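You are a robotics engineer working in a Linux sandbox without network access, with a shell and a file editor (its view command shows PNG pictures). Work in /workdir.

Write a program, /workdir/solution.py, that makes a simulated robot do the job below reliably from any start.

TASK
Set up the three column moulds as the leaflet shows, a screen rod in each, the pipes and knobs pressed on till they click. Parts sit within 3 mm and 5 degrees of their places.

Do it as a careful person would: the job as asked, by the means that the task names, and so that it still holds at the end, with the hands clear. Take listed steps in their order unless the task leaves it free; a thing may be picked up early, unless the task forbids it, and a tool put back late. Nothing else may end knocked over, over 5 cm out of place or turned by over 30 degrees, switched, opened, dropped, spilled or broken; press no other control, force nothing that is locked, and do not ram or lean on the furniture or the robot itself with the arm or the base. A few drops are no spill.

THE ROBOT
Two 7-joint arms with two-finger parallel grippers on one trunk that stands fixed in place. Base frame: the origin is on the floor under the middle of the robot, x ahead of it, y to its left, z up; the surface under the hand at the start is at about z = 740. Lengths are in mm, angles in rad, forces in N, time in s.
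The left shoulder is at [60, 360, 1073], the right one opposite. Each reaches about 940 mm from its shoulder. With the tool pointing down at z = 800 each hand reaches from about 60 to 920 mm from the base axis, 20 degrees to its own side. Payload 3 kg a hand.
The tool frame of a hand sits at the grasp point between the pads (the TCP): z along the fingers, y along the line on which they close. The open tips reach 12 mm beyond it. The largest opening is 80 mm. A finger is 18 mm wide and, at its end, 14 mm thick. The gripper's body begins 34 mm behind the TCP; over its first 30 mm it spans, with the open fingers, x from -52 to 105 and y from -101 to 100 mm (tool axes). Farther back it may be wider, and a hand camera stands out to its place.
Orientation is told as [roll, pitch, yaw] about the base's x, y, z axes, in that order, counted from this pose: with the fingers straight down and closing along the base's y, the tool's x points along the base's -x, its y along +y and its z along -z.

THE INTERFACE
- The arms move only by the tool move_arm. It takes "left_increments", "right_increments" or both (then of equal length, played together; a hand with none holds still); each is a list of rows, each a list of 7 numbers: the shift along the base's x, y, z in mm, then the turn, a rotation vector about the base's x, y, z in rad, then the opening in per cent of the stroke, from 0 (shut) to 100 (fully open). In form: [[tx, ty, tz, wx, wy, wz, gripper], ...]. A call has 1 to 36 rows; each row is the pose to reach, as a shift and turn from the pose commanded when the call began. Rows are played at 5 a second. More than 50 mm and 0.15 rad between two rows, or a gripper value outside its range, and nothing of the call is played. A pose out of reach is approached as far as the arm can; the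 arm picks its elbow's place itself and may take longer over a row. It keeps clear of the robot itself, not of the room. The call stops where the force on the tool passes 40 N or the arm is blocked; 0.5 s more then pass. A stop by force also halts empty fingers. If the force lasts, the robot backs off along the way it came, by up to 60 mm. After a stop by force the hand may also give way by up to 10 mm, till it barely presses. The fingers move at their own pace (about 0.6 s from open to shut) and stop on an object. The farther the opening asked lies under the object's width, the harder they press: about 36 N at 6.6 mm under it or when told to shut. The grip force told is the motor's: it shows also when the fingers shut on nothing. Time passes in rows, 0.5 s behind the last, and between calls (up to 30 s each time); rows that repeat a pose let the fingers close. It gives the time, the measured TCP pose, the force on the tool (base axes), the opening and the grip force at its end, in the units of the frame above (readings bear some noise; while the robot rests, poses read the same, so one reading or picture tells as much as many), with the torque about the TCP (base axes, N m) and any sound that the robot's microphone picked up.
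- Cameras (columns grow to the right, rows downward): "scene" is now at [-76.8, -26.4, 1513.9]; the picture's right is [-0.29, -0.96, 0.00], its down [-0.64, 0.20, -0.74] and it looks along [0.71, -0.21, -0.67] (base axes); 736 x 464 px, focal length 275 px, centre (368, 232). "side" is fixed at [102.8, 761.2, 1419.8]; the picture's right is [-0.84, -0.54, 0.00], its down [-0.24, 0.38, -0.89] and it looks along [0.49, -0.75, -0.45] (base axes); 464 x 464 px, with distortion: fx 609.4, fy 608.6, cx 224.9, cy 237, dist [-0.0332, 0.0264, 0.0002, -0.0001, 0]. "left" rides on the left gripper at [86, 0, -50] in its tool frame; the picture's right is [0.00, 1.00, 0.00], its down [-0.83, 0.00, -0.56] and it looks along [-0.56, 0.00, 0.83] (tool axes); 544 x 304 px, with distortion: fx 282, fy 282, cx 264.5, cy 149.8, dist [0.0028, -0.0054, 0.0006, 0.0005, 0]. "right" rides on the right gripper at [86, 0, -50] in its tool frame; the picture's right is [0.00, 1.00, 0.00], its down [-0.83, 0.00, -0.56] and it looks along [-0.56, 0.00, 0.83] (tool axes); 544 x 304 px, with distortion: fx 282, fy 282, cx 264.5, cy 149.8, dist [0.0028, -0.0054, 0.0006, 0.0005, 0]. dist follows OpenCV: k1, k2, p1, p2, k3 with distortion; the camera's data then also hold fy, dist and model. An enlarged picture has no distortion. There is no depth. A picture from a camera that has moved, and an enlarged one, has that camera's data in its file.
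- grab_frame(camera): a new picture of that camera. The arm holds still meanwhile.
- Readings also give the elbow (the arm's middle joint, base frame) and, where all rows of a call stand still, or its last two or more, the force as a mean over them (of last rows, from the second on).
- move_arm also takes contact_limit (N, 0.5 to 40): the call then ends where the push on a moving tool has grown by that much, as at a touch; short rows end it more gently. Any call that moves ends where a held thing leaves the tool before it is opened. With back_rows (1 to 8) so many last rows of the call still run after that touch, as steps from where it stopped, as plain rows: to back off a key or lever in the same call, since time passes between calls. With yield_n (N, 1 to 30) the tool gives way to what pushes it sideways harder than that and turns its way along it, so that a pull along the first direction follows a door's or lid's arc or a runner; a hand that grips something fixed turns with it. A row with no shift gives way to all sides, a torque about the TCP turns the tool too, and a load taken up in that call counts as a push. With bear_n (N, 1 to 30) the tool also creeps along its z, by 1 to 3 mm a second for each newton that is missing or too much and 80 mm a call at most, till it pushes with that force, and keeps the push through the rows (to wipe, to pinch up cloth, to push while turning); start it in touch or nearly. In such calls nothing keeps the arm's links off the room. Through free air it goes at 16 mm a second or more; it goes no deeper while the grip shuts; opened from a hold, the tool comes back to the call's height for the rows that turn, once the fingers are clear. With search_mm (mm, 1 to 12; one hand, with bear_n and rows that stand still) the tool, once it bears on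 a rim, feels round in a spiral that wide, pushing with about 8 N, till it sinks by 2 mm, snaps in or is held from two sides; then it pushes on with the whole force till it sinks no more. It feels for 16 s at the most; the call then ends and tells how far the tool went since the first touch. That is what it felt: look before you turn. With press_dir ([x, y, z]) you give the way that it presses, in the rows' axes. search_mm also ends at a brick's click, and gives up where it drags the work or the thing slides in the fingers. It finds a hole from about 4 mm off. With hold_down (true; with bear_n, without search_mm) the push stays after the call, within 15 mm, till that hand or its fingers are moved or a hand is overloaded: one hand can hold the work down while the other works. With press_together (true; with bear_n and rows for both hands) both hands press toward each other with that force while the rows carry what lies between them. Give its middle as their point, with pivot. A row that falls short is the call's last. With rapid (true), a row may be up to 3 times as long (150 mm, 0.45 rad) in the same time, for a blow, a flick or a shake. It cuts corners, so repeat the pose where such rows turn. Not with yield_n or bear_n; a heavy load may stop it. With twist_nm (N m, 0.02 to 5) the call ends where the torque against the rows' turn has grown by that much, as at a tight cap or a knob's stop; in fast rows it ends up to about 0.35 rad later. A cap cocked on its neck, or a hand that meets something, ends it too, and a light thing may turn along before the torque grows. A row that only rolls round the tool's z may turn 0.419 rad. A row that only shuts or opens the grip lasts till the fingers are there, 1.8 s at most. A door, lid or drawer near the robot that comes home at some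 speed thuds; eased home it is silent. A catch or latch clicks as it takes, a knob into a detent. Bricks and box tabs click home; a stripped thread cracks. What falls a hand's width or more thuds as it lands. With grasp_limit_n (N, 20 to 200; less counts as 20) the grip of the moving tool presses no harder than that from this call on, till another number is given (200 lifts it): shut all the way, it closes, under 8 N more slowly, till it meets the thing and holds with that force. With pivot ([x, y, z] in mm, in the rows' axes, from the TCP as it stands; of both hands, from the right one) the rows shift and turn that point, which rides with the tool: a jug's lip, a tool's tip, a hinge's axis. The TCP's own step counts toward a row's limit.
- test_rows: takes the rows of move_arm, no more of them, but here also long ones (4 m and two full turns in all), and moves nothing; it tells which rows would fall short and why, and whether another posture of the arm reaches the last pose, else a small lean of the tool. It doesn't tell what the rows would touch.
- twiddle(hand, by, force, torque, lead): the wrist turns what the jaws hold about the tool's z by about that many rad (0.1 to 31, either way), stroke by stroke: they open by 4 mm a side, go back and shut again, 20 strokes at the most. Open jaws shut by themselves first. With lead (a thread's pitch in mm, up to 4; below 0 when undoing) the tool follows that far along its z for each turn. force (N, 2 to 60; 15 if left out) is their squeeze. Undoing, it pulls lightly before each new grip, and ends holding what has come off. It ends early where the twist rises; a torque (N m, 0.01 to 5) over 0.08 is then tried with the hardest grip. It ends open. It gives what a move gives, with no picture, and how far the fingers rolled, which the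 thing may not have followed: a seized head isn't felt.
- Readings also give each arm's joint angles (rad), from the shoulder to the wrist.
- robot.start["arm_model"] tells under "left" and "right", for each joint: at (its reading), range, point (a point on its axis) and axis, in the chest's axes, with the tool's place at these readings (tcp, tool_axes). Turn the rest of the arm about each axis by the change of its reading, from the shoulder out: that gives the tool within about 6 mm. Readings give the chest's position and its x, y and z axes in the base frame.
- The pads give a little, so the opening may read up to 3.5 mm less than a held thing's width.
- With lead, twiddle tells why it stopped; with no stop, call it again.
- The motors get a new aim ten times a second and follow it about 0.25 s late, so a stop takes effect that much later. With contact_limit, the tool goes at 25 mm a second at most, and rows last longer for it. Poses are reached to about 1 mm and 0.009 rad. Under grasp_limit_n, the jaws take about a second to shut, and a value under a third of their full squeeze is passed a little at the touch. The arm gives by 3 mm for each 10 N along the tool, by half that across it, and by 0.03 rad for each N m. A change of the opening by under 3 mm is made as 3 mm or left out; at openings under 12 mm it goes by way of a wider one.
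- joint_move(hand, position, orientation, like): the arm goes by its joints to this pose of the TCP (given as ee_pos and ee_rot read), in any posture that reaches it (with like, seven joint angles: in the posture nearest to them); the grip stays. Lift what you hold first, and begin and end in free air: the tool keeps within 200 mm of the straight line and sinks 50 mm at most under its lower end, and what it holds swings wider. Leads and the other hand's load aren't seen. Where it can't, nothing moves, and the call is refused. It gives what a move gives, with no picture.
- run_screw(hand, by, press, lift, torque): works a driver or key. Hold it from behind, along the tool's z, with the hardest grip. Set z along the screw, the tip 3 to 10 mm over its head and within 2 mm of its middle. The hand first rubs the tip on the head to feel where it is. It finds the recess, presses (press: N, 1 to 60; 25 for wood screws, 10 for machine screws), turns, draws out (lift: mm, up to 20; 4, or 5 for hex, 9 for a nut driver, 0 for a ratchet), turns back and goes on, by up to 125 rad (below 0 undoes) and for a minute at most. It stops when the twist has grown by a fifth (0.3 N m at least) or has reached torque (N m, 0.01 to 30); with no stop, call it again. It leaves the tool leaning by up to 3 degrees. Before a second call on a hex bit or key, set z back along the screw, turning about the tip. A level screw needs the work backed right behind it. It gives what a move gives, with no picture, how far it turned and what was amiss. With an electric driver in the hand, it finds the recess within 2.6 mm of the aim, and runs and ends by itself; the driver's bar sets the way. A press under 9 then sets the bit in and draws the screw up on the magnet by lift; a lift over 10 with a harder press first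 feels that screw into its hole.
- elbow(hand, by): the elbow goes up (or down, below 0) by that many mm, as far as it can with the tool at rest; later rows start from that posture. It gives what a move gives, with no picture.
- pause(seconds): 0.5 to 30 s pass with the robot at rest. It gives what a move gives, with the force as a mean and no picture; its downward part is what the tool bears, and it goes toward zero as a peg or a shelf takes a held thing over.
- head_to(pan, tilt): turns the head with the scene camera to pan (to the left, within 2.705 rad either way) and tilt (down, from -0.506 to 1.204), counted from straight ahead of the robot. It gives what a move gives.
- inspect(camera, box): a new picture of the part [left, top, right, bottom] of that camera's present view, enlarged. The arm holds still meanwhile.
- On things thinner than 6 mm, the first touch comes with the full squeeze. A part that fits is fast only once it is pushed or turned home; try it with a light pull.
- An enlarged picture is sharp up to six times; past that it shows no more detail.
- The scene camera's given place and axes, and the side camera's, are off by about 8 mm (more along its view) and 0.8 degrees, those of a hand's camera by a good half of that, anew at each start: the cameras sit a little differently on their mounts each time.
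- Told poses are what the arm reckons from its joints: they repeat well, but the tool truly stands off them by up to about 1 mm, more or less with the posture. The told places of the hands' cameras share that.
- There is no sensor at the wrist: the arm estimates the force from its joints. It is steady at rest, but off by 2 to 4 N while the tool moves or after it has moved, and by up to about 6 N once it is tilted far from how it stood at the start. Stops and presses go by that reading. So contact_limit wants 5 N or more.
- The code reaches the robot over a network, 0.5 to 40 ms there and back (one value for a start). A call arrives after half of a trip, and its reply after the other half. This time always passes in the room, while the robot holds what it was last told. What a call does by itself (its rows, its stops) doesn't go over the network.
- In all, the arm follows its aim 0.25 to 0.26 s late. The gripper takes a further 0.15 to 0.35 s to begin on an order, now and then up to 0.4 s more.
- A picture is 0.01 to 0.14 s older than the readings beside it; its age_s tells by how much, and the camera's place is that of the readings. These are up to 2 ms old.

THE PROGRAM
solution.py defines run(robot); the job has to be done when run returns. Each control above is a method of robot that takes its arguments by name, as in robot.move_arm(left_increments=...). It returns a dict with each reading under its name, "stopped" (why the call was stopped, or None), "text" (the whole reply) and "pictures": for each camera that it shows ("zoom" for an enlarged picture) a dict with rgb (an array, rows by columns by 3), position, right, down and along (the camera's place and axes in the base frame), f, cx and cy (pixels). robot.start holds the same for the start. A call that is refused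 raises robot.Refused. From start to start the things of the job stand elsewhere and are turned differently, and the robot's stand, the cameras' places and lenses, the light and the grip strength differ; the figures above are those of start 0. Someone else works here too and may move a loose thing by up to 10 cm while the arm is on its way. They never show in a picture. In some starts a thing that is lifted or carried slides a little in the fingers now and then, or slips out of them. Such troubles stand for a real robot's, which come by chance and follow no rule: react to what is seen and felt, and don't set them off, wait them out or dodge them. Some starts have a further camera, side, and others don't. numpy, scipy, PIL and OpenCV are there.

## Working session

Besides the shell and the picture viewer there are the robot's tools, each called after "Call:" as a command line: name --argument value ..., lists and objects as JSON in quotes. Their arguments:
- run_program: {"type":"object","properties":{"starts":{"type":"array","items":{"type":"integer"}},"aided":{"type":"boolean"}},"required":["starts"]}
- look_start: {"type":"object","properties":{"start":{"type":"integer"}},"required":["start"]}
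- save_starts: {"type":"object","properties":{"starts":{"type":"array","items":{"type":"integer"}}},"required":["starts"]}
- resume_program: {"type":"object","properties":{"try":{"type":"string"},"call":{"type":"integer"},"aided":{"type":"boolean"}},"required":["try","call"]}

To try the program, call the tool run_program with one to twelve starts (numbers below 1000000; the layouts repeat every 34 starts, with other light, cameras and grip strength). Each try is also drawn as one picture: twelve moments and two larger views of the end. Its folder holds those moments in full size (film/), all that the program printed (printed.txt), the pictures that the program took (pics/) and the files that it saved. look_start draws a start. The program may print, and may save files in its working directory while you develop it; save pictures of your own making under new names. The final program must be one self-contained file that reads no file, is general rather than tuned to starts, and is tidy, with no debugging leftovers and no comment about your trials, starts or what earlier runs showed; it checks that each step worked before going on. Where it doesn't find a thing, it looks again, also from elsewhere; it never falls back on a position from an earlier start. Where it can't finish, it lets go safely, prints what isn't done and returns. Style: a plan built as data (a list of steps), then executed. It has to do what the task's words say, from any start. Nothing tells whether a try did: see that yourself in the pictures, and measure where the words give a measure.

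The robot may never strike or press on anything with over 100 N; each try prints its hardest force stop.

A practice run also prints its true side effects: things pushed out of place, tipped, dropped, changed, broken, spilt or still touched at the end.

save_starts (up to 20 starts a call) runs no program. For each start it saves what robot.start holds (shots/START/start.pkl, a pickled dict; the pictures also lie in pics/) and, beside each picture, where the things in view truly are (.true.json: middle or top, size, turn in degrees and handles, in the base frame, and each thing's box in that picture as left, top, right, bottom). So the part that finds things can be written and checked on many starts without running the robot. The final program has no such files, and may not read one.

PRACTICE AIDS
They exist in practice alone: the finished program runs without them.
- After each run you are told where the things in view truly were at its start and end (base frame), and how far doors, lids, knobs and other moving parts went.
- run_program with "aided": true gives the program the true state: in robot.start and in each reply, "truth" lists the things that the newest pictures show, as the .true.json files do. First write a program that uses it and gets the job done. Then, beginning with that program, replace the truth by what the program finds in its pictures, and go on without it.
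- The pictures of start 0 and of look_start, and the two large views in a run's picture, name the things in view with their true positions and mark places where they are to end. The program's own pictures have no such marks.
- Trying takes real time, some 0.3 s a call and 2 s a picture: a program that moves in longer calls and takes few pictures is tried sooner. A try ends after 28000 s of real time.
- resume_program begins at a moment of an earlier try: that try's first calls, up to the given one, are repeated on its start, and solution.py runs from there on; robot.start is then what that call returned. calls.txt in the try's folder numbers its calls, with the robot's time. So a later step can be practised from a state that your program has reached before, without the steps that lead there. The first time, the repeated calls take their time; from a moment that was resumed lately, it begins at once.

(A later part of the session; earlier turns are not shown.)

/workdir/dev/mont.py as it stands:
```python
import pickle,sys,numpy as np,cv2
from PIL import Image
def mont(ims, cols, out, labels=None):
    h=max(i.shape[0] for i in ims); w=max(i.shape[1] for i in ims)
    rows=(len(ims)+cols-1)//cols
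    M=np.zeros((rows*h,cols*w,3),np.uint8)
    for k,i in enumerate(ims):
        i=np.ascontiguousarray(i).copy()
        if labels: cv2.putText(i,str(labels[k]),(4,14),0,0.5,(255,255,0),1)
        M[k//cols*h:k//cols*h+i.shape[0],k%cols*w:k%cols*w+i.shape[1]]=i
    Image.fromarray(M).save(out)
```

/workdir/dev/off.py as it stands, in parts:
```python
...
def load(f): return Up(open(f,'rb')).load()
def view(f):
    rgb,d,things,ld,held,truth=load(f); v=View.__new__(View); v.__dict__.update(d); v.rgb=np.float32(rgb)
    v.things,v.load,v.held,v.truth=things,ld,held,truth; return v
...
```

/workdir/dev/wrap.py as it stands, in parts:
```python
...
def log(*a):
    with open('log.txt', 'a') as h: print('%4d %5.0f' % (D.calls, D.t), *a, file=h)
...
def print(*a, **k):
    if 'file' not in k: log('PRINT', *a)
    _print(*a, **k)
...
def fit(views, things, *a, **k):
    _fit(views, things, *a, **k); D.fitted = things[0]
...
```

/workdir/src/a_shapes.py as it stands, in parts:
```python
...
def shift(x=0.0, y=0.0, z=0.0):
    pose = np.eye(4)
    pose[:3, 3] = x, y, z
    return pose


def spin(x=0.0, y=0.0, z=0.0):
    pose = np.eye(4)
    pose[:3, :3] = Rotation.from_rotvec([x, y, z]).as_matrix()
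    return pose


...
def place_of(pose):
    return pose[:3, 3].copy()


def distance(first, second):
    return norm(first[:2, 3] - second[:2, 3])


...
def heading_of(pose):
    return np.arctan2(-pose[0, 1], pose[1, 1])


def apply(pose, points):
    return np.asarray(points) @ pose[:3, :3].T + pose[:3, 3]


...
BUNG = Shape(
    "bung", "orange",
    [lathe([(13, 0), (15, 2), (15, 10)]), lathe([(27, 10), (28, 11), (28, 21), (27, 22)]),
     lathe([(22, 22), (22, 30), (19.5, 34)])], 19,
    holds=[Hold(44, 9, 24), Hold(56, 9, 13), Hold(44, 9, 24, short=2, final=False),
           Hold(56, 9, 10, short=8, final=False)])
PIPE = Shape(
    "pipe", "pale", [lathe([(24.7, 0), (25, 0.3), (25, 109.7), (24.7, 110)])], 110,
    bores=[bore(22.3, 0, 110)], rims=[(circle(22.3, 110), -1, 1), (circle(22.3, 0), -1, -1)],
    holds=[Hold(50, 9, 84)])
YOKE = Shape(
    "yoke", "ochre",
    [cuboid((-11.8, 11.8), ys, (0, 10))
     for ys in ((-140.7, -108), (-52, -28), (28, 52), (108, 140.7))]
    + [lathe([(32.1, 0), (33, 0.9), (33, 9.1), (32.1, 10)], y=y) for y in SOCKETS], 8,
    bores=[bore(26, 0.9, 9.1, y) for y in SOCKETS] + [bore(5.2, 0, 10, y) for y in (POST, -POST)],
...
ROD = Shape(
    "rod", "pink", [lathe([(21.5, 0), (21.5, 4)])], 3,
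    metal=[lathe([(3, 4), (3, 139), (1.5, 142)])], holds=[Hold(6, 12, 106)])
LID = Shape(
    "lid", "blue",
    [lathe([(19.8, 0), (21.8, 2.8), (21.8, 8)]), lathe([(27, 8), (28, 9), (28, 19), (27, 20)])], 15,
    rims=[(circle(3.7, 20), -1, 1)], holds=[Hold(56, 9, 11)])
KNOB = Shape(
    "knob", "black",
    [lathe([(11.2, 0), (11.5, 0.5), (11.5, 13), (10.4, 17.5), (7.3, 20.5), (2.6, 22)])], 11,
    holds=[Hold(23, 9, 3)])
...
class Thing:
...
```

Call:
run_program --starts '[1,2,3,5,6,7,8,9,10,11,12,13]' --aided true

```text
start 1: the program ran to its end; ended at 570 s after 393 calls; force stops 0; side effects: none; picture: runs/012_start1/film.png
truly, at the start (base frame, mm): foot bung middle [652.0, 20.0, 757.0], turned -95.0 degrees; flower screen rod middle [612.0, -464.0, 811.0], turned -124.0 degrees; guide lid middle [657.0, -616.0, 750.0], turned -98.0 degrees; foot bung middle [734.0, 3.0, 757.0], turned -91.0 degrees; flower screen rod middle [745.0, -499.0, 811.0], turned -100.0 degrees; guide lid middle [748.0, -595.0, 750.0], turned -79.0 degrees; foot bung middle [884.0, 32.0, 757.0], turned -92.0 degrees; flower screen rod middle [834.0, -482.0, 811.0], turned -116.0 degrees; guide lid middle [838.0, -606.0, 750.0], turned -85.0 degrees; pipe yoke middle [706.0, -311.0, 745.0], turned -84.0 degrees; mould pipe middle [609.0, -144.0, 795.0], turned -30.0 degrees; pull knob middle [593.0, -253.0, 751.0], turned -7.0 degrees; mould pipe middle [735.0, -116.0, 795.0], turned -6.0 degrees; pull knob middle [612.0, -328.0, 751.0], turned 10.0 degrees; mould pipe middle [849.0, -65.0, 795.0], turned -3.0 degrees; pull knob middle [623.0, -397.0, 751.0], turned 8.0 degrees
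truly, at the end (base frame, mm): foot bung middle [824.0, -230.0, 765.0], turned -79.0 degrees; flower screen rod middle [824.0, -230.0, 853.0], turned -109.0 degrees; guide lid middle [825.0, -230.0, 882.0], turned -38.0 degrees; foot bung middle [824.0, -310.0, 765.0], turned -165.0 degrees; flower screen rod middle [824.0, -310.0, 853.0], turned -93.0 degrees; guide lid middle [825.0, -310.0, 882.0], turned -30.0 degrees; foot bung middle [824.0, -391.0, 765.0], turned -15.0 degrees; flower screen rod middle [824.0, -390.0, 853.0], turned -40.0 degrees; guide lid middle [824.0, -390.0, 882.0], turned -101.0 degrees; pipe yoke middle [824.0, -311.0, 835.0], turned -90.0 degrees; mould pipe middle [824.0, -391.0, 825.0], turned -86.0 degrees; pull knob middle [824.0, -230.0, 923.0], turned 24.0 degrees; mould pipe middle [824.0, -230.0, 825.0], turned 28.0 degrees; pull knob middle [824.0, -390.0, 923.0], turned 11.0 degrees; mould pipe middle [824.0, -310.0, 825.0], turned -53.0 degrees; pull knob middle [824.0, -310.0, 923.0], turned 45.0 degrees
Trying again, as the bung left the fingers.
Trying again, as the lid left the fingers.
END placed 16 real 1048 s cpu 35

start 2: the program ran to its end; ended at 514 s after 365 calls; force stops 0; side effects: none; picture: runs/012_start2/film.png
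truly, at the start (base frame, mm): foot bung middle [643.0, -3.0, 757.0], turned -66.0 degrees; flower screen rod middle [650.0, -484.0, 811.0], turned -107.0 degrees; guide lid middle [644.0, -663.0, 750.0], turned -102.0 degrees; foot bung middle [733.0, 26.0, 757.0], turned -101.0 degrees; flower screen rod middle [706.0, -553.0, 811.0], turned -104.0 degrees; guide lid middle [744.0, -631.0, 750.0], turned -82.0 degrees; foot bung middle [839.0, -3.0, 757.0], turned -105.0 degrees; flower screen rod middle [829.0, -488.0, 811.0], turned -106.0 degrees; guide lid middle [823.0, -586.0, 750.0], turned -93.0 degrees; pipe yoke middle [733.0, -341.0, 745.0], turned -88.0 degrees; mould pipe middle [611.0, -170.0, 795.0], turned 4.0 degrees; pull knob middle [702.0, -169.0, 751.0], turned -16.0 degrees; mould pipe middle [754.0, -95.0, 795.0], turned 24.0 degrees; pull knob middle [612.0, -284.0, 751.0], turned -11.0 degrees; mould pipe middle [861.0, -137.0, 795.0], turned -14.0 degrees; pull knob middle [586.0, -373.0, 751.0], turned 9.0 degrees
truly, at the end (base frame, mm): foot bung middle [825.0, -230.0, 765.0], turned -43.0 degrees; flower screen rod middle [824.0, -310.0, 853.0], turned -93.0 degrees; guide lid middle [825.0, -230.0, 882.0], turned -41.0 degrees; foot bung middle [825.0, -310.0, 765.0], turned -131.0 degrees; flower screen rod middle [824.0, -230.0, 853.0], turned -83.0 degrees; guide lid middle [824.0, -310.0, 882.0], turned -38.0 degrees; foot bung middle [825.0, -391.0, 765.0], turned -132.0 degrees; flower screen rod middle [824.0, -391.0, 853.0], turned -38.0 degrees; guide lid middle [825.0, -391.0, 882.0], turned -122.0 degrees; pipe yoke middle [825.0, -310.0, 835.0], turned -90.0 degrees; mould pipe middle [825.0, -310.0, 825.0],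 turned 43.0 degrees; pull knob middle [824.0, -230.0, 923.0], turned -25.0 degrees; mould pipe middle [825.0, -230.0, 825.0], turned 56.0 degrees; pull knob middle [824.0, -310.0, 923.0], turned -18.0 degrees; mould pipe middle [825.0, -391.0, 825.0], turned 12.0 degrees; pull knob middle [824.0, -391.0, 923.0], turned 10.0 degrees
Trying again, as the bung left the fingers.
END placed 16 real 971 s cpu 31

start 3: the program ran to its end; ended at 512 s after 362 calls; force stops 0; side effects: none; picture: runs/012_start3/film.png
truly, at the start (base frame, mm): foot bung middle [621.0, 18.0, 757.0], turned -122.0 degrees; flower screen rod middle [639.0, -537.0, 811.0], turned -75.0 degrees; guide lid middle [637.0, -656.0, 750.0], turned -93.0 degrees; foot bung middle [731.0, -13.0, 757.0], turned -92.0 degrees; flower screen rod middle [635.0, -460.0, 811.0], turned -82.0 degrees; guide lid middle [726.0, -616.0, 750.0], turned -77.0 degrees; foot bung middle [859.0, -7.0, 757.0], turned -108.0 degrees; flower screen rod middle [807.0, -536.0, 811.0], turned -116.0 degrees; guide lid middle [825.0, -623.0, 750.0], turned -81.0 degrees; pipe yoke middle [736.0, -308.0, 745.0], turned -89.0 degrees; mould pipe middle [627.0, -83.0, 795.0], turned -9.0 degrees; pull knob middle [670.0, -193.0, 751.0], turned -5.0 degrees; mould pipe middle [737.0, -108.0, 795.0], turned 27.0 degrees; pull knob middle [591.0, -214.0, 751.0], turned -3.0 degrees; mould pipe middle [840.0, -121.0, 795.0], turned 5.0 degrees; pull knob middle [639.0, -369.0, 751.0], turned -23.0 degrees
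truly, at the end (base frame, mm): foot bung middle [824.0, -230.0, 765.0], turned -137.0 degrees; flower screen rod middle [823.0, -310.0, 853.0], turned -31.0 degrees; guide lid middle [824.0, -391.0, 882.0], turned -100.0 degrees; foot bung middle [824.0, -310.0, 765.0], turned -115.0 degrees; flower screen rod middle [824.0, -391.0, 853.0], turned -75.0 degrees; guide lid middle [824.0, -230.0, 882.0], turned -24.0 degrees; foot bung middle [825.0, -391.0, 765.0], turned -11.0 degrees; flower screen rod middle [824.0, -230.0, 853.0], turned -133.0 degrees; guide lid middle [824.0, -310.0, 882.0], turned -30.0 degrees; pipe yoke middle [824.0, -311.0, 835.0], turned -90.0 degrees; mould pipe middle [824.0, -230.0, 825.0], turned 16.0 degrees; pull knob middle [823.0, -310.0, 923.0], turned -12.0 degrees; mould pipe middle [824.0, -310.0, 825.0], turned 85.0 degrees; pull knob middle [824.0, -391.0, 923.0], turned -17.0 degrees; mould pipe middle [825.0, -391.0, 825.0], turned 12.0 degrees; pull knob middle [824.0, -230.0, 923.0], turned -14.0 degrees
END placed 16 real 1022 s cpu 31

start 5: the program ran to its end; ended at 512 s after 352 calls; force stops 0; side effects: none; picture: runs/012_start5/film.png
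truly, at the start (base frame, mm): foot bung middle [657.0, -25.0, 757.0], turned -95.0 degrees; flower screen rod middle [656.0, -547.0, 811.0], turned -91.0 degrees; guide lid middle [606.0, -636.0, 750.0], turned -102.0 degrees; foot bung middle [735.0, 16.0, 757.0], turned -98.0 degrees; flower screen rod middle [753.0, -513.0, 811.0], turned -111.0 degrees; guide lid middle [732.0, -618.0, 750.0], turned -103.0 degrees; foot bung middle [833.0, -8.0, 757.0], turned -70.0 degrees; flower screen rod middle [849.0, -498.0, 811.0], turned -105.0 degrees; guide lid middle [838.0, -613.0, 750.0], turned -73.0 degrees; pipe yoke middle [700.0, -328.0, 745.0], turned -91.0 degrees; mould pipe middle [667.0, -106.0, 795.0], turned 7.0 degrees; pull knob middle [622.0, -205.0, 751.0], turned -1.0 degrees; mould pipe middle [758.0, -94.0, 795.0], turned 6.0 degrees; pull knob middle [623.0, -263.0, 751.0], turned 37.0 degrees; mould pipe middle [849.0, -103.0, 795.0], turned 4.0 degrees; pull knob middle [597.0, -341.0, 751.0], turned -1.0 degrees
truly, at the end (base frame, mm): foot bung middle [824.0, -231.0, 765.0], turned 25.0 degrees; flower screen rod middle [824.0, -232.0, 853.0], turned -69.0 degrees; guide lid middle [824.0, -231.0, 882.0], turned -47.0 degrees; foot bung middle [824.0, -311.0, 765.0], turned 80.0 degrees; flower screen rod middle [824.0, -312.0, 853.0], turned -120.0 degrees; guide lid middle [824.0, -311.0, 882.0], turned -51.0 degrees; foot bung middle [824.0, -390.0, 765.0], turned -122.0 degrees; flower screen rod middle [823.0, -390.0, 853.0], turned -68.0 degrees; guide lid middle [824.0, -390.0, 882.0], turned -89.0 degrees; pipe yoke middle [824.0, -310.0, 835.0], turned -90.0 degrees; mould pipe middle [824.0, -231.0, 825.0], turned 69.0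 degrees; pull knob middle [824.0, -312.0, 923.0], turned -54.0 degrees; mould pipe middle [824.0, -311.0, 825.0], turned 21.0 degrees; pull knob middle [824.0, -390.0, 923.0], turned 30.0 degrees; mould pipe middle [824.0, -390.0, 825.0], turned 43.0 degrees; pull knob middle [824.0, -232.0, 923.0], turned -8.0 degrees
END placed 16 real 973 s cpu 36

start 6: the program ran to its end; ended at 520 s after 354 calls; force stops 0; side effects: none; picture: runs/012_start6/film.png
truly, at the start (base frame, mm): foot bung middle [614.0, 10.0, 757.0], turned -59.0 degrees; flower screen rod middle [637.0, -464.0, 811.0], turned -85.0 degrees; guide lid middle [659.0, -673.0, 750.0], turned -91.0 degrees; foot bung middle [745.0, 3.0, 757.0], turned -105.0 degrees; flower screen rod middle [737.0, -536.0, 811.0], turned -90.0 degrees; guide lid middle [634.0, -588.0, 750.0], turned -83.0 degrees; foot bung middle [866.0, -14.0, 757.0], turned -69.0 degrees; flower screen rod middle [815.0, -489.0, 811.0], turned -116.0 degrees; guide lid middle [814.0, -651.0, 750.0], turned -90.0 degrees; pipe yoke middle [714.0, -339.0, 745.0], turned -87.0 degrees; mould pipe middle [650.0, -75.0, 795.0], turned 9.0 degrees; pull knob middle [643.0, -233.0, 751.0], turned 32.0 degrees; mould pipe middle [727.0, -111.0, 795.0], turned 2.0 degrees; pull knob middle [630.0, -293.0, 751.0], turned 20.0 degrees; mould pipe middle [860.0, -113.0, 795.0], turned 27.0 degrees; pull knob middle [602.0, -347.0, 751.0], turned -5.0 degrees
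truly, at the end (base frame, mm): foot bung middle [824.0, -230.0, 765.0], turned 16.0 degrees; flower screen rod middle [824.0, -230.0, 853.0], turned -71.0 degrees; guide lid middle [824.0, -389.0, 882.0], turned -92.0 degrees; foot bung middle [824.0, -310.0, 765.0], turned 150.0 degrees; flower screen rod middle [824.0, -310.0, 853.0], turned -68.0 degrees; guide lid middle [824.0, -310.0, 882.0], turned -9.0 degrees; foot bung middle [824.0, -390.0, 765.0], turned -82.0 degrees; flower screen rod middle [824.0, -389.0, 853.0], turned 169.0 degrees; guide lid middle [824.0, -231.0, 882.0], turned -31.0 degrees; pipe yoke middle [824.0, -310.0, 835.0], turned -90.0 degrees; mould pipe middle [824.0, -310.0, 825.0], turned 38.0 degrees; pull knob middle [824.0, -310.0, 923.0], turned -14.0 degrees; mould pipe middle [824.0, -230.0, 825.0], turned 47.0 degrees; pull knob middle [824.0, -389.0, 923.0], turned 14.0 degrees; mould pipe middle [824.0, -390.0, 825.0], turned 42.0 degrees; pull knob middle [824.0, -230.0, 923.0], turned -23.0 degrees
END placed 16 real 1057 s cpu 43

start 7: the program ran to its end; ended at 522 s after 355 calls; force stops 0; side effects: none; picture: runs/012_start7/film.png
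truly, at the start (base frame, mm): foot bung middle [620.0, 40.0, 757.0], turned -119.0 degrees; flower screen rod middle [648.0, -446.0, 811.0], turned -67.0 degrees; guide lid middle [659.0, -621.0, 750.0], turned -101.0 degrees; foot bung middle [711.0, -26.0, 757.0], turned -101.0 degrees; flower screen rod middle [707.0, -532.0, 811.0], turned -119.0 degrees; guide lid middle [755.0, -655.0, 750.0], turned -93.0 degrees; foot bung middle [833.0, -24.0, 757.0], turned -72.0 degrees; flower screen rod middle [840.0, -506.0, 811.0], turned -112.0 degrees; guide lid middle [865.0, -595.0, 750.0], turned -89.0 degrees; pipe yoke middle [741.0, -308.0, 745.0], turned -92.0 degrees; mould pipe middle [627.0, -155.0, 795.0], turned 9.0 degrees; pull knob middle [591.0, -231.0, 751.0], turned -32.0 degrees; mould pipe middle [716.0, -100.0, 795.0], turned 0.0 degrees; pull knob middle [618.0, -318.0, 751.0], turned 3.0 degrees; mould pipe middle [809.0, -107.0, 795.0], turned -19.0 degrees; pull knob middle [659.0, -390.0, 751.0], turned 2.0 degrees
truly, at the end (base frame, mm): foot bung middle [825.0, -231.0, 765.0], turned -112.0 degrees; flower screen rod middle [824.0, -231.0, 853.0], turned -51.0 degrees; guide lid middle [824.0, -231.0, 882.0], turned -42.0 degrees; foot bung middle [824.0, -310.0, 765.0], turned -11.0 degrees; flower screen rod middle [824.0, -310.0, 853.0], turned -97.0 degrees; guide lid middle [824.0, -310.0, 882.0], turned -38.0 degrees; foot bung middle [825.0, -390.0, 765.0], turned -72.0 degrees; flower screen rod middle [824.0, -390.0, 853.0], turned -75.0 degrees; guide lid middle [824.0, -390.0, 882.0], turned -127.0 degrees; pipe yoke middle [825.0, -310.0, 835.0], turned -90.0 degrees; mould pipe middle [824.0, -310.0, 825.0], turned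 50.0 degrees; pull knob middle [824.0, -310.0, 923.0], turned -48.0 degrees; mould pipe middle [825.0, -231.0, 825.0], turned 27.0 degrees; pull knob middle [824.0, -390.0, 923.0], turned -5.0 degrees; mould pipe middle [825.0, -390.0, 825.0], turned -42.0 degrees; pull knob middle [824.0, -231.0, 923.0], turned 10.0 degrees
END placed 16 real 1051 s cpu 41

start 8: the program ran to its end; ended at 298 s after 200 calls; force stops 0; side effects: none; picture: runs/012_start8/film.png
truly, at the start (base frame, mm): foot bung middle [631.0, -1.0, 757.0], turned -88.0 degrees; flower screen rod middle [607.0, -445.0, 811.0], turned -92.0 degrees; guide lid middle [629.0, -612.0, 750.0], turned -107.0 degrees; foot bung middle [712.0, 24.0, 757.0], turned -103.0 degrees; flower screen rod middle [697.0, -518.0, 811.0], turned -108.0 degrees; guide lid middle [735.0, -628.0, 750.0], turned -114.0 degrees; foot bung middle [825.0, -9.0, 757.0], turned -65.0 degrees; flower screen rod middle [786.0, -487.0, 811.0], turned -60.0 degrees; guide lid middle [821.0, -585.0, 750.0], turned -89.0 degrees; pipe yoke middle [695.0, -316.0, 745.0], turned -95.0 degrees; mould pipe middle [654.0, -118.0, 795.0], turned -6.0 degrees; pull knob middle [600.0, -179.0, 751.0], turned 27.0 degrees; mould pipe middle [735.0, -88.0, 795.0], turned -37.0 degrees; pull knob middle [608.0, -308.0, 751.0], turned 14.0 degrees; mould pipe middle [840.0, -118.0, 795.0], turned -13.0 degrees; pull knob middle [616.0, -357.0, 751.0], turned 19.0 degrees
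truly, at the end (base frame, mm): foot bung middle [825.0, -231.0, 765.0], turned -28.0 degrees; flower screen rod middle [607.0, -445.0, 811.0], turned -92.0 degrees; guide lid middle [629.0, -612.0, 750.0], turned -107.0 degrees; foot bung middle [825.0, -310.0, 765.0], turned 87.0 degrees; flower screen rod middle [697.0, -518.0, 811.0], turned -108.0 degrees; guide lid middle [735.0, -628.0, 750.0], turned -114.0 degrees; foot bung middle [824.0, -390.0, 765.0], turned -149.0 degrees; flower screen rod middle [786.0, -487.0, 811.0], turned -60.0 degrees; guide lid middle [821.0, -585.0, 750.0], turned -89.0 degrees; pipe yoke middle [825.0, -311.0, 835.0], turned -90.0 degrees; mould pipe middle [825.0, -231.0, 825.0], turned 25.0 degrees; pull knob middle [600.0, -179.0, 751.0], turned 27.0 degrees; mould pipe middle [825.0, -310.0, 825.0], turned 1.0 degrees; pull knob middle [608.0, -308.0, 751.0], turned 14.0 degrees; mould pipe middle [824.0, -390.0, 825.0], turned 42.0 degrees; pull knob middle [616.0, -357.0, 751.0], turned 19.0 degrees
Trying again, as the yoke has shifted in the fingers.
Giving up, as there is no room to set the yoke down.
Not done: the yoke at +0 mm along the base.
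Not done: the rod at +80 mm along the base.
Not done: the rod at +0 mm along the base.
Not done: the rod at -80 mm along the base.
Not done: the lid at +80 mm along the base.
Not done: the lid at +0 mm along the base.
Not done: the lid at -80 mm along the base.
Not done: the knob at +80 mm along the base.
Not done: the knob at +0 mm along the base.
Not done: the knob at -80 mm along the base.
END placed 6 real 613 s cpu 37

start 9: the program ran to its end; ended at 556 s after 374 calls; force stops 0; side effects: none; picture: runs/012_start9/film.png
truly, at the start (base frame, mm): foot bung middle [627.0, 11.0, 757.0], turned -76.0 degrees; flower screen rod middle [625.0, -507.0, 811.0], turned -83.0 degrees; guide lid middle [642.0, -613.0, 750.0], turned -92.0 degrees; foot bung middle [744.0, -12.0, 757.0], turned -98.0 degrees; flower screen rod middle [708.0, -518.0, 811.0], turned -100.0 degrees; guide lid middle [727.0, -610.0, 750.0], turned -76.0 degrees; foot bung middle [836.0, 18.0, 757.0], turned -111.0 degrees; flower screen rod middle [794.0, -520.0, 811.0], turned -99.0 degrees; guide lid middle [824.0, -603.0, 750.0], turned -92.0 degrees; pipe yoke middle [724.0, -318.0, 745.0], turned -83.0 degrees; mould pipe middle [649.0, -72.0, 795.0], turned 2.0 degrees; pull knob middle [595.0, -235.0, 751.0], turned -5.0 degrees; mould pipe middle [745.0, -106.0, 795.0], turned -5.0 degrees; pull knob middle [641.0, -221.0, 751.0], turned 19.0 degrees; mould pipe middle [816.0, -122.0, 795.0], turned 3.0 degrees; pull knob middle [588.0, -334.0, 751.0], turned -28.0 degrees
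truly, at the end (base frame, mm): foot bung middle [824.0, -230.0, 765.0], turned -22.0 degrees; flower screen rod middle [824.0, -231.0, 853.0], turned -61.0 degrees; guide lid middle [824.0, -231.0, 882.0], turned -32.0 degrees; foot bung middle [824.0, -391.0, 765.0], turned 98.0 degrees; flower screen rod middle [824.0, -309.0, 853.0], turned -77.0 degrees; guide lid middle [825.0, -309.0, 882.0], turned -22.0 degrees; foot bung middle [824.0, -309.0, 765.0], turned -112.0 degrees; flower screen rod middle [824.0, -392.0, 853.0], turned -121.0 degrees; guide lid middle [824.0, -391.0, 882.0], turned -109.0 degrees; pipe yoke middle [825.0, -310.0, 835.0], turned -90.0 degrees; mould pipe middle [824.0, -230.0, 825.0], turned 27.0 degrees; pull knob middle [824.0, -309.0, 923.0], turned -21.0 degrees; mould pipe middle [824.0, -309.0, 825.0], turned 58.0 degrees; pull knob middle [824.0, -231.0, 923.0], turned 13.0 degrees; mould pipe middle [824.0, -391.0, 825.0], turned -14.0 degrees; pull knob middle [824.0, -392.0, 923.0], turned -29.0 degrees
END placed 16 real 1046 s cpu 52

start 10: the program ran to its end; ended at 539 s after 379 calls; force stops 0; side effects: none; picture: runs/012_start10/film.png
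truly, at the start (base frame, mm): foot bung middle [630.0, 16.0, 757.0], turned -69.0 degrees; flower screen rod middle [611.0, -507.0, 811.0], turned -104.0 degrees; guide lid middle [752.0, -692.0, 750.0], turned -95.0 degrees; foot bung middle [724.0, -31.0, 757.0], turned -88.0 degrees; flower screen rod middle [640.0, -438.0, 811.0], turned -109.0 degrees; guide lid middle [655.0, -600.0, 750.0], turned -60.0 degrees; foot bung middle [868.0, 18.0, 757.0], turned -82.0 degrees; flower screen rod middle [756.0, -501.0, 811.0], turned -104.0 degrees; guide lid middle [833.0, -630.0, 750.0], turned -111.0 degrees; pipe yoke middle [723.0, -308.0, 745.0], turned -89.0 degrees; mould pipe middle [612.0, -98.0, 795.0], turned 6.0 degrees; pull knob middle [589.0, -265.0, 751.0], turned -24.0 degrees; mould pipe middle [735.0, -109.0, 795.0], turned -16.0 degrees; pull knob middle [645.0, -233.0, 751.0], turned -12.0 degrees; mould pipe middle [869.0, -63.0, 795.0], turned -32.0 degrees; pull knob middle [622.0, -329.0, 751.0], turned 17.0 degrees
truly, at the end (base frame, mm): foot bung middle [824.0, -230.0, 765.0], turned -68.0 degrees; flower screen rod middle [824.0, -390.0, 853.0], turned -87.0 degrees; guide lid middle [825.0, -390.0, 882.0], turned -73.0 degrees; foot bung middle [825.0, -311.0, 765.0], turned -27.0 degrees; flower screen rod middle [824.0, -311.0, 853.0], turned -131.0 degrees; guide lid middle [825.0, -311.0, 882.0], turned -8.0 degrees; foot bung middle [825.0, -390.0, 765.0], turned 173.0 degrees; flower screen rod middle [825.0, -231.0, 853.0], turned -104.0 degrees; guide lid middle [825.0, -231.0, 882.0], turned -66.0 degrees; pipe yoke middle [825.0, -311.0, 835.0], turned -90.0 degrees; mould pipe middle [824.0, -230.0, 825.0], turned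 25.0 degrees; pull knob middle [824.0, -390.0, 923.0], turned -28.0 degrees; mould pipe middle [825.0, -311.0, 825.0], turned 37.0 degrees; pull knob middle [825.0, -231.0, 923.0], turned -19.0 degrees; mould pipe middle [825.0, -390.0, 825.0], turned 27.0 degrees; pull knob middle [824.0, -311.0, 923.0], turned 35.0 degrees
Trying again, as the bung left the fingers.
Trying again, as the pipe left the fingers.
END placed 16 real 1060 s cpu 33

start 11: the program ran to its end; ended at 543 s after 383 calls; force stops 0; side effects: none; picture: runs/012_start11/film.png
truly, at the start (base frame, mm): foot bung middle [636.0, 33.0, 757.0], turned -92.0 degrees; flower screen rod middle [612.0, -456.0, 811.0], turned -69.0 degrees; guide lid middle [654.0, -614.0, 750.0], turned -90.0 degrees; foot bung middle [738.0, -11.0, 757.0], turned -93.0 degrees; flower screen rod middle [716.0, -515.0, 811.0], turned -100.0 degrees; guide lid middle [731.0, -635.0, 750.0], turned -94.0 degrees; foot bung middle [869.0, -6.0, 757.0], turned -109.0 degrees; flower screen rod middle [846.0, -482.0, 811.0], turned -109.0 degrees; guide lid middle [817.0, -659.0, 750.0], turned -107.0 degrees; pipe yoke middle [739.0, -312.0, 745.0], turned -80.0 degrees; mould pipe middle [595.0, -133.0, 795.0], turned -1.0 degrees; pull knob middle [609.0, -233.0, 751.0], turned -16.0 degrees; mould pipe middle [670.0, -107.0, 795.0], turned 16.0 degrees; pull knob middle [653.0, -240.0, 751.0], turned -1.0 degrees; mould pipe middle [882.0, -104.0, 795.0], turned 3.0 degrees; pull knob middle [645.0, -363.0, 751.0], turned -21.0 degrees
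truly, at the end (base frame, mm): foot bung middle [825.0, -230.0, 765.0], turned -107.0 degrees; flower screen rod middle [824.0, -230.0, 853.0], turned -54.0 degrees; guide lid middle [825.0, -230.0, 882.0], turned -34.0 degrees; foot bung middle [826.0, -310.0, 765.0], turned -154.0 degrees; flower screen rod middle [825.0, -310.0, 853.0], turned -85.0 degrees; guide lid middle [825.0, -310.0, 882.0], turned -36.0 degrees; foot bung middle [825.0, -389.0, 765.0], turned -125.0 degrees; flower screen rod middle [824.0, -389.0, 853.0], turned -51.0 degrees; guide lid middle [824.0, -389.0, 882.0], turned -121.0 degrees; pipe yoke middle [826.0, -309.0, 835.0], turned -90.0 degrees; mould pipe middle [826.0, -310.0, 825.0], turned 32.0 degrees; pull knob middle [824.0, -389.0, 923.0], turned -30.0 degrees; mould pipe middle [825.0, -230.0, 825.0], turned 45.0 degrees; pull knob middle [825.0, -310.0, 923.0], turned -7.0 degrees; mould pipe middle [825.0, -389.0, 825.0], turned 40.0 degrees; pull knob middle [824.0, -230.0, 923.0], turned -11.0 degrees
Trying again, as a part is not where it was.
Trying again, as a part is not where it was.
END placed 16 real 1015 s cpu 34

start 12: the program ran to its end; ended at 495 s after 349 calls; force stops 0; side effects: none; picture: runs/012_start12/film.png
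truly, at the start (base frame, mm): foot bung middle [618.0, -22.0, 757.0], turned -80.0 degrees; flower screen rod middle [608.0, -476.0, 811.0], turned -97.0 degrees; guide lid middle [651.0, -609.0, 750.0], turned -110.0 degrees; foot bung middle [757.0, 13.0, 757.0], turned -87.0 degrees; flower screen rod middle [759.0, -531.0, 811.0], turned -75.0 degrees; guide lid middle [745.0, -634.0, 750.0], turned -79.0 degrees; foot bung middle [836.0, 17.0, 757.0], turned -100.0 degrees; flower screen rod middle [826.0, -532.0, 811.0], turned -98.0 degrees; guide lid middle [834.0, -654.0, 750.0], turned -81.0 degrees; pipe yoke middle [726.0, -325.0, 745.0], turned -101.0 degrees; mould pipe middle [602.0, -158.0, 795.0], turned 23.0 degrees; pull knob middle [596.0, -229.0, 751.0], turned 8.0 degrees; mould pipe middle [704.0, -82.0, 795.0], turned 29.0 degrees; pull knob middle [593.0, -422.0, 751.0], turned 1.0 degrees; mould pipe middle [813.0, -71.0, 795.0], turned 11.0 degrees; pull knob middle [605.0, -349.0, 751.0], turned -24.0 degrees
truly, at the end (base frame, mm): foot bung middle [824.0, -231.0, 765.0], turned 11.0 degrees; flower screen rod middle [824.0, -230.0, 853.0], turned -81.0 degrees; guide lid middle [824.0, -230.0, 882.0], turned -51.0 degrees; foot bung middle [825.0, -310.0, 765.0], turned -139.0 degrees; flower screen rod middle [824.0, -310.0, 853.0], turned -59.0 degrees; guide lid middle [824.0, -310.0, 882.0], turned -24.0 degrees; foot bung middle [824.0, -389.0, 765.0], turned 150.0 degrees; flower screen rod middle [823.0, -389.0, 853.0], turned -68.0 degrees; guide lid middle [824.0, -389.0, 882.0], turned -95.0 degrees; pipe yoke middle [825.0, -310.0, 835.0], turned -90.0 degrees; mould pipe middle [824.0, -389.0, 825.0], turned -33.0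 degrees; pull knob middle [824.0, -230.0, 923.0], turned 0.0 degrees; mould pipe middle [825.0, -310.0, 825.0], turned 60.0 degrees; pull knob middle [823.0, -389.0, 923.0], turned 8.0 degrees; mould pipe middle [824.0, -231.0, 825.0], turned 15.0 degrees; pull knob middle [824.0, -310.0, 923.0], turned -54.0 degrees
END placed 16 real 945 s cpu 30

start 13: the program ran to its end; ended at 476 s after 337 calls; force stops 0; side effects: none; picture: runs/012_start13/film.png
truly, at the start (base frame, mm): foot bung middle [607.0, 0.0, 757.0], turned -82.0 degrees; flower screen rod middle [611.0, -457.0, 811.0], turned -59.0 degrees; guide lid middle [641.0, -665.0, 750.0], turned -90.0 degrees; foot bung middle [689.0, 22.0, 757.0], turned -81.0 degrees; flower screen rod middle [717.0, -493.0, 811.0], turned -91.0 degrees; guide lid middle [755.0, -588.0, 750.0], turned -82.0 degrees; foot bung middle [831.0, -8.0, 757.0], turned -123.0 degrees; flower screen rod middle [808.0, -490.0, 811.0], turned -105.0 degrees; guide lid middle [832.0, -656.0, 750.0], turned -88.0 degrees; pipe yoke middle [712.0, -313.0, 745.0], turned -89.0 degrees; mould pipe middle [624.0, -147.0, 795.0], turned 9.0 degrees; pull knob middle [685.0, -134.0, 751.0], turned 23.0 degrees; mould pipe middle [749.0, -115.0, 795.0], turned 1.0 degrees; pull knob middle [610.0, -295.0, 751.0], turned -9.0 degrees; mould pipe middle [828.0, -124.0, 795.0], turned 0.0 degrees; pull knob middle [604.0, -342.0, 751.0], turned 31.0 degrees
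truly, at the end (base frame, mm): foot bung middle [825.0, -230.0, 765.0], turned -89.0 degrees; flower screen rod middle [824.0, -230.0, 853.0], turned -45.0 degrees; guide lid middle [825.0, -391.0, 882.0], turned -99.0 degrees; foot bung middle [825.0, -311.0, 765.0], turned -110.0 degrees; flower screen rod middle [824.0, -311.0, 853.0], turned -76.0 degrees; guide lid middle [825.0, -230.0, 882.0], turned -28.0 degrees; foot bung middle [825.0, -391.0, 765.0], turned -148.0 degrees; flower screen rod middle [824.0, -391.0, 853.0], turned -166.0 degrees; guide lid middle [825.0, -311.0, 882.0], turned -35.0 degrees; pipe yoke middle [826.0, -310.0, 835.0], turned -90.0 degrees; mould pipe middle [825.0, -230.0, 825.0], turned 41.0 degrees; pull knob middle [824.0, -230.0, 923.0], turned 16.0 degrees; mould pipe middle [825.0, -311.0, 825.0], turned 62.0 degrees; pull knob middle [824.0, -311.0, 923.0], turned -82.0 degrees; mould pipe middle [825.0, -391.0, 825.0], turned -9.0 degrees; pull knob middle [824.0, -391.0, 923.0], turned 29.0 degrees
END placed 16 real 930 s cpu 27
```

```bash
cd /workdir; for s in 1 2 10; do echo == $s; grep -B4 -A5 "left the fingers" runs/012_start$s/log.txt | grep -v "sight\|lower" | cut -c1-190; done; echo == 8; tail -32 runs/012_start8/log.txt | head -24| cut -c1-190; cat > dev/slides.py <<'E'
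import sys,re,glob,numpy as np
for f in sorted(glob.glob('runs/%s_*/log.txt'%sys.argv[1])):
    name=''
    for l in open(f):
        if ' fetch ' in l: name=' '.join(l.split()[3:5])
        if 'inhand' in l:
            m=re.findall(r'\[([^\]]*)\]',l); d=np.array(m[0].split(),float); r=np.array(m[1].split(),float)
            if np.linalg.norm(d)>2.6 or np.linalg.norm(r[:2])>35: print(f.split('/')[1],name,l[:150].rstrip())
E
python dev/slides.py 012
```

```text
== 1
  47    71    held [-0.09  0.33 -0.17] [ 9. -1. -2.] w 43.0 grip 27.0
  48    74       ! stopped in row 12 (right hand): the held thing left the tool; the commanded pose is now th ['heard: thud']
  48    74    NOGRIP F [1.2 0.8 0.2] tcp [747.  -38.2 935.6] w 0.0
  48    74 PRINT Trying again, as the bung left the fingers.
  48    74    missing ['bung']
  50    76    still missing [] after 1 views
  50    76 fetch right bung [744.48 -16.35] lean 0.00 hold 44 0.0 final cost 31
--
 308   465    held [ 0.22 -0.05 -0.52] [-2. -2.  1.] w 55.1 grip 27.0
 309   466       ! stopped in row 4 (right hand): the held thing left the tool; the commanded pose is now the []
 309   466    NOGRIP F [-0.4 -1.4  0.7] tcp [ 840.3 -606.   828.4] w 0.2
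 309   466 PRINT Trying again, as the lid left the fingers.
 309   466    missing ['lid']
 311   470    still missing [] after 1 views
 311   470 fetch right lid [ 832.87 -615.12] lean 0.32 hold 56 0.0 final cost 33
== 2
  77   119    held [ 0.12 -0.24  0.64] [-6.  1.  1.] w 42.6 grip 37.9
  78   121       ! stopped in row 7 (right hand): the held thing left the tool; the commanded pose is now the []
  78   121    NOGRIP F [ 1.1  0.9 -0.5] tcp [838.4  -2.5 889.6] w 0.0
  78   121 PRINT Trying again, as the bung left the fingers.
  78   121    missing ['bung']
  80   124    still missing [] after 1 views
  80   124 fetch right bung [838.37  -3.88] lean 0.47 hold 44 0.0 final cost 62
== 10
  86   141    held [ 0.59 -0.11  0.86] [-3.  3. -0.] w 42.3 grip 36.7
  87   143       ! stopped in row 9 (right hand): the held thing left the tool; the commanded pose is now the ['heard: thud']
  87   143    NOGRIP F [2.8 0.4 3.6] tcp [597.5  30.8 924.3] w 0.0
  87   143 PRINT Trying again, as the bung left the fingers.
  87   143    missing ['bung']
  89   146    still missing [] after 1 views
  89   146 fetch right bung [605.73  23.97] lean 0.17 hold 44 0.0 final cost 39
--
 113   181    held [-0.14  0.29  0.4 ] [ 3. -5.  6.] w 49.0 grip 37.1
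 114   182       ! stopped in row 5 (right hand): the held thing left the tool; the commanded pose is now the []
 114   182    NOGRIP F [ 2.8 -0.6  1.1] tcp [610.1 -97.6 908.6] w 37.7
 114   182 PRINT Trying again, as the pipe left the fingers.
 114   182    missing ['pipe']
 118   186    still missing [] after 2 views
 118   186 fetch right pipe [612.39 -99.36] lean 0.00 hold 50 0.0 final cost 2
== 8
 167   247    sight [-0.09  0.16] 1.00 0.84 true[695.0, -316.0, 745.0] tilt 0 d=[0.09 0.64 0.  ]
 169   250    sight [-0.18  0.07] 0.65 0.98 true[695.0, -316.0, 745.0] tilt 0 d=[-0.09  0.71  0.  ]
 171   252    lower True F [0.5 0.2 0. ] tcp [ 698.6  -274.9   755.73] w 48.6
 172   254    held [-0.11 -0.    0.93] [0. 2. 6.] w 29.4 grip 33.5
 174   258    inhand [-0.24 -0.14  0.42] [-3.  9.  4.] 0.53 1.00 true[671.0, -233.0, 777.0] tilt 0 d=[0.07 0.78 0.42]
 176   260    lower True F [-1.3  0.3  4.5] tcp [ 672.7  -191.7   755.43] w 29.4
 176   260    let go F [-1.3  0.3  4.5] tcp [ 672.7  -191.7   755.43] w 29.4
 178   265 fetch right yoke [ 672. -232.] lean 0.00 hold 66 0.0 final cost 53
 180   269    sight [0.63 0.26] 0.73 0.71 true[672.0, -233.0, 745.0] tilt 0 d=[0.63 1.26 0.  ]
 182   271    sight [ 0.07 -0.41] 0.48 0.94 true[672.0, -233.0, 745.0] tilt 0 d=[0.7  0.85 0.  ]
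 184   273    lower True F [0.8 1.4 1.3] tcp [ 672.9  -232.9   755.13] w 79.9
 185   275    held [-0.85 -0.03  0.53] [-2.  5.  5.] w 63.7 grip 33.2
 187   278    inhand [ 0.13  0.13 -0.1 ] [-3.  0.  2.] 0.46 0.97 true[825.0, -311.0, 911.0] tilt 0 d=[ 0.35  1.3  -0.4 ]
 187   278    aim [-0.11 -0.78  0.26] ['0.25 1.00', '0.36 0.89', '0.37 0.96']
 191   282    lined F [-0.1  0.1  1.1] foot [-0.1  -0.29 52.74] tilt 3 w 63.7
 193   285    lower False F [-0.6 -1.4  2.1] foot [ 0.4  -1.93 30.04] tilt 1 w 63.7
 195   286    inhand [0.12 1.23 1.01] [193.   4.   2.] 0.36 0.98 true[825.0, -311.0, 905.0] tilt 11 d=[0.2  0.99 0.53]
 195   286 PRINT Trying again, as the yoke has shifted in the fingers.
 195   286 PRINT Giving up, as there is no room to set the yoke down.
 197   292    lower False F [0.1 1.5 0.8] foot [0.21 0.77 2.25] tilt 191 w 63.7
 197   292    let go F [0.1 1.5 0.8] foot [0.21 0.77 2.25] tilt 191 w 63.7
 200   298 PRINT Not done: the yoke at +0 mm along the base.
 200   298 PRINT Not done: the rod at +80 mm along the base.
 200   298 PRINT Not done: the rod at +0 mm along the base.
012_start12 right pipe  145   212    inhand [0.66 3.13 1.08] [41.  5.  7.] 0.32 1.00 true[825.0, -387.0, 873.0] tilt 0 d=[ 0.58 -1.52  0.85]
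012_start8 right bung   50    97    inhand [ 0.7  -1.19 -4.11] [-5. -3. -3.] 0.59 1.00 true[825.0, -311.0, 797.0] tilt 1 d=[ 1.02  0.28 -0.21]
012_start8 right bung   89   154    inhand [ 0.62 -0.07 -4.2 ] [21. 12.  2.] 0.76 1.00 true[825.0, -390.0, 796.0] tilt 2 d=[0.88 0.17 0.19]
012_start8 right yoke  195   286    inhand [0.12 1.23 1.01] [193.   4.   2.] 0.36 0.98 true[825.0, -311.0, 905.0] tilt 11 d=[0.2  0.99 0.53]
```

```bash
cd /workdir && cat > dev/t18.py <<'E'
exec(open('dev/off.py').read())
import collections,re
data=[]
for d in sorted(glob.glob('runs/012_*')):
  for f in sorted(glob.glob(d+'/v*_aim.jpg')):
    v=view(d+'/view_%s.pkl'%f[-12:-8]); data.append((d[9:]+f[-13:-8],v))
def tr(v,t):
    mid=apply(t.pose,(0,0,t.shape.height/2)); x=min([x for x in v.truth if x['name'].split()[-1]==t.shape.name],key=lambda x:norm(mid-x['centre'])); return mid-x['centre']
G={PIPE:BUNG,YOKE:PIPE,ROD:PIPE,LID:PIPE,KNOB:LID}
def one(v,spread,gs):
    sh=v.load.shape; p=Thing(sh,v.tool@v.held); a=p.pose; axes=shift(*place_of(v.tool))@spin(z=heading_of(v.tool))
    fit([v],[p],[],spread,(4,3,2.5,1.5,.8,.5,.4),frame=axes)
    old=[t for t in v.things if t.seated and t.shape is G[sh] and (sh is YOKE or distance(t.pose,a)<20)]
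    g=[Thing(t.shape,t.pose) for t in old]; O=[t for t in v.things if t not in old]
    fit([v],g,[p,*g,*O],gs,(3,2,1.2,.7,.5,.4))
    e=tr(v,p); eg=np.mean([tr(v,t) for t in g],0)
    R=axes[:3,:3].T
    return np.r_[R@(e-eg),R@e,(place_of(p.pose)-place_of(a))[2]]
for spread,gs in [((1.2,.3,3,.01,.06,.04),(1.5,1.5,.4,0,0,.002)),((4,.3,2,.01,.06,.04),(1.5,1.5,.4,0,0,.002)),((2,.3,.3,.01,.06,.04),(1.5,1.5,.2,0,0,.002)),((2,1,.1,.01,.02,.04),(1.5,1.5,.05,0,0,.002))]:
    S=collections.defaultdict(list)
    for n,v in data:
        if v.load.shape in G and n!='start8/v0195': S[v.load.shape.name].append(one(v,spread,gs))
    print(spread,gs)
    for k,x in S.items():
        x=np.array(x); print('  ',k,len(x),'rel mean',x[:,:3].mean(0),'sd',x[:,:3].std(0),'max',abs(x[:,:2]).max(0),'| abs mean',x[:,3:6].mean(0),'sd',x[:,3:6].std(0))
E
python dev/t18.py
```

```text
(1.2, 0.3, 3, 0.01, 0.06, 0.04) (1.5, 1.5, 0.4, 0, 0, 0.002)
   pipe 36 rel mean [ 0.01 -0.06  0.89] sd [0.6  0.47 0.5 ] max [2.07 1.25] | abs mean [-0.1   0.09  0.98] sd [0.67 0.63 0.51]
   yoke 12 rel mean [ 0.31 -0.06 -0.13] sd [0.48 0.28 0.47] max [1.2  0.67] | abs mean [0.21 0.07 0.05] sd [0.79 0.61 0.49]
   rod 34 rel mean [1.   0.02 0.01] sd [0.53 0.5  0.32] max [2.15 1.3 ] | abs mean [ 0.35 -0.1   0.1 ] sd [0.7  0.54 0.35]
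   lid 33 rel mean [0.31 0.02 0.16] sd [0.59 0.54 0.5 ] max [1.59 1.34] | abs mean [ 0.42 -0.03  0.21] sd [0.69 0.56 0.55]
   knob 33 rel mean [0.79 0.34 0.21] sd [0.56 0.56 0.39] max [2.12 1.74] | abs mean [0.55 0.06 0.17] sd [0.87 0.54 0.38]
(4, 0.3, 2, 0.01, 0.06, 0.04) (1.5, 1.5, 0.4, 0, 0, 0.002)
   pipe 36 rel mean [ 0.16 -0.06  0.8 ] sd [0.8  0.49 0.48] max [3.12 1.25] | abs mean [0.04 0.1  0.88] sd [0.85 0.63 0.49]
   yoke 12 rel mean [ 0.3  -0.06 -0.13] sd [0.48 0.28 0.47] max [1.21 0.67] | abs mean [0.21 0.07 0.05] sd [0.79 0.61 0.49]
   rod 34 rel mean [1.39 0.02 0.17] sd [0.52 0.5  0.32] max [2.4  1.29] | abs mean [ 0.74 -0.1   0.27] sd [0.66 0.54 0.35]
   lid 33 rel mean [0.43 0.02 0.16] sd [0.6  0.53 0.48] max [1.46 1.33] | abs mean [ 0.54 -0.03  0.21] sd [0.6  0.56 0.53]
   knob 33 rel mean [ 1.21  0.34 -0.14] sd [0.55 0.56 0.46] max [2.4  1.73] | abs mean [ 0.97  0.06 -0.18] sd [0.92 0.54 0.46]
(2, 0.3, 0.3, 0.01, 0.06, 0.04) (1.5, 1.5, 0.2, 0, 0, 0.002)
   pipe 36 rel mean [ 0.11 -0.05 -0.02] sd [0.75 0.48 0.34] max [2.83 1.25] | abs mean [0.02 0.11 0.  ] sd [0.8  0.63 0.34]
   yoke 12 rel mean [ 0.22 -0.07 -0.07] sd [0.48 0.28 0.4 ] max [1.11 0.68] | abs mean [ 0.26  0.07 -0.02] sd [0.84 0.61 0.4 ]
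   rod 34 rel mean [ 1.07  0.02 -0.04] sd [0.57 0.5  0.34] max [2.21 1.29] | abs mean [ 0.43 -0.1  -0.01] sd [0.66 0.54 0.34]
   lid 33 rel mean [0.78 0.03 0.02] sd [0.76 0.57 0.37] max [2.92 1.78] | abs mean [ 0.92 -0.03  0.04] sd [1.12 0.55 0.38]
   knob 33 rel mean [ 1.48  0.33 -0.4 ] sd [0.6  0.58 0.33] max [2.78 1.74] | abs mean [ 1.22  0.05 -0.41] sd [0.97 0.54 0.31]
(2, 1, 0.1, 0.01, 0.02, 0.04) (1.5, 1.5, 0.05, 0, 0, 0.002)
   pipe 36 rel mean [-0.03 -0.08 -0.08] sd [0.49 0.43 0.34] max [1.16 1.19] | abs mean [-0.13  0.07 -0.08] sd [0.6  0.65 0.34]
   yoke 12 rel mean [ 0.23 -0.13 -0.12] sd [0.5  0.27 0.35] max [1.05 0.6 ] | abs mean [ 0.32  0.03 -0.12] sd [0.89 0.64 0.35]
   rod 34 rel mean [ 0.97 -0.02 -0.04] sd [0.55 0.45 0.35] max [2.18 0.99] | abs mean [ 0.34 -0.14 -0.04] sd [0.67 0.57 0.35]
   lid 33 rel mean [ 0.91  0.02 -0.05] sd [0.82 0.5  0.34] max [3.14 1.15] | abs mean [ 1.08 -0.02 -0.05] sd [1.28 0.63 0.34]
   knob 33 rel mean [ 1.49  0.17 -0.43] sd [0.6  0.45 0.32] max [2.71 1.28] | abs mean [ 1.23 -0.11 -0.43] sd [0.94 0.67 0.31]
```

```bash
cd /workdir && cp -r src src_012 && python - <<'E'
import pickle,numpy as np
s=pickle.load(open('shots/0/start.pkl','rb'))
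for j in s['arm_model']['right']['joints'] if isinstance(s['arm_model']['right'],dict) and 'joints' in s['arm_model']['right'] else [s['arm_model']['right']]: print(j)
E
grep -rn "test_rows" dev/*.py runs/00*/solution.py | head -5; grep -h -i "short\|reach" runs/00[2-5]*/printed.txt | head -8 | cut -c1-400
```

```text
{'at': [-0.01763, -0.19443, 0.08133, 2.36161, 0.0178, 0.97389, 0.05323], 'range': [[-2.86234, 2.86234], [-1.72788, 1.72788], [-2.86234, 2.86234], [0.10472, 3.03687], [-2.86234, 2.86234], [-0.57596, 3.12414], [-3.64774, 2.07694]], 'point': [[60.0, -360.0, 0.0], [60.0, -360.0, 0.0], [-1.0, -358.9, 310.0], [79.7, -353.6, 325.9], [443.1, -333.3, 178.3], [443.1, -333.3, 178.3], [531.0, -328.8, 71.3]], 'axis': [[0.0, 0.0, 1.0], [0.0175, 0.9998, 0.0], [-0.1932, 0.0034, 0.9812], [-0.0622, 0.9979, -0.0157], [0.826, 0.0426, -0.5621], [-0.0522, 0.9986, -0.0009], [0.0, -0.0009, -1.0]], 'slides': [False, False, False, False, False, False, False], 'tcp': [531.0, -328.9, -28.7], 'tool_axes': [[-1.0, 0.001, 0.0], [0.001, 1.0, -0.0009], [0.0, -0.0009, -1.0]]}
```

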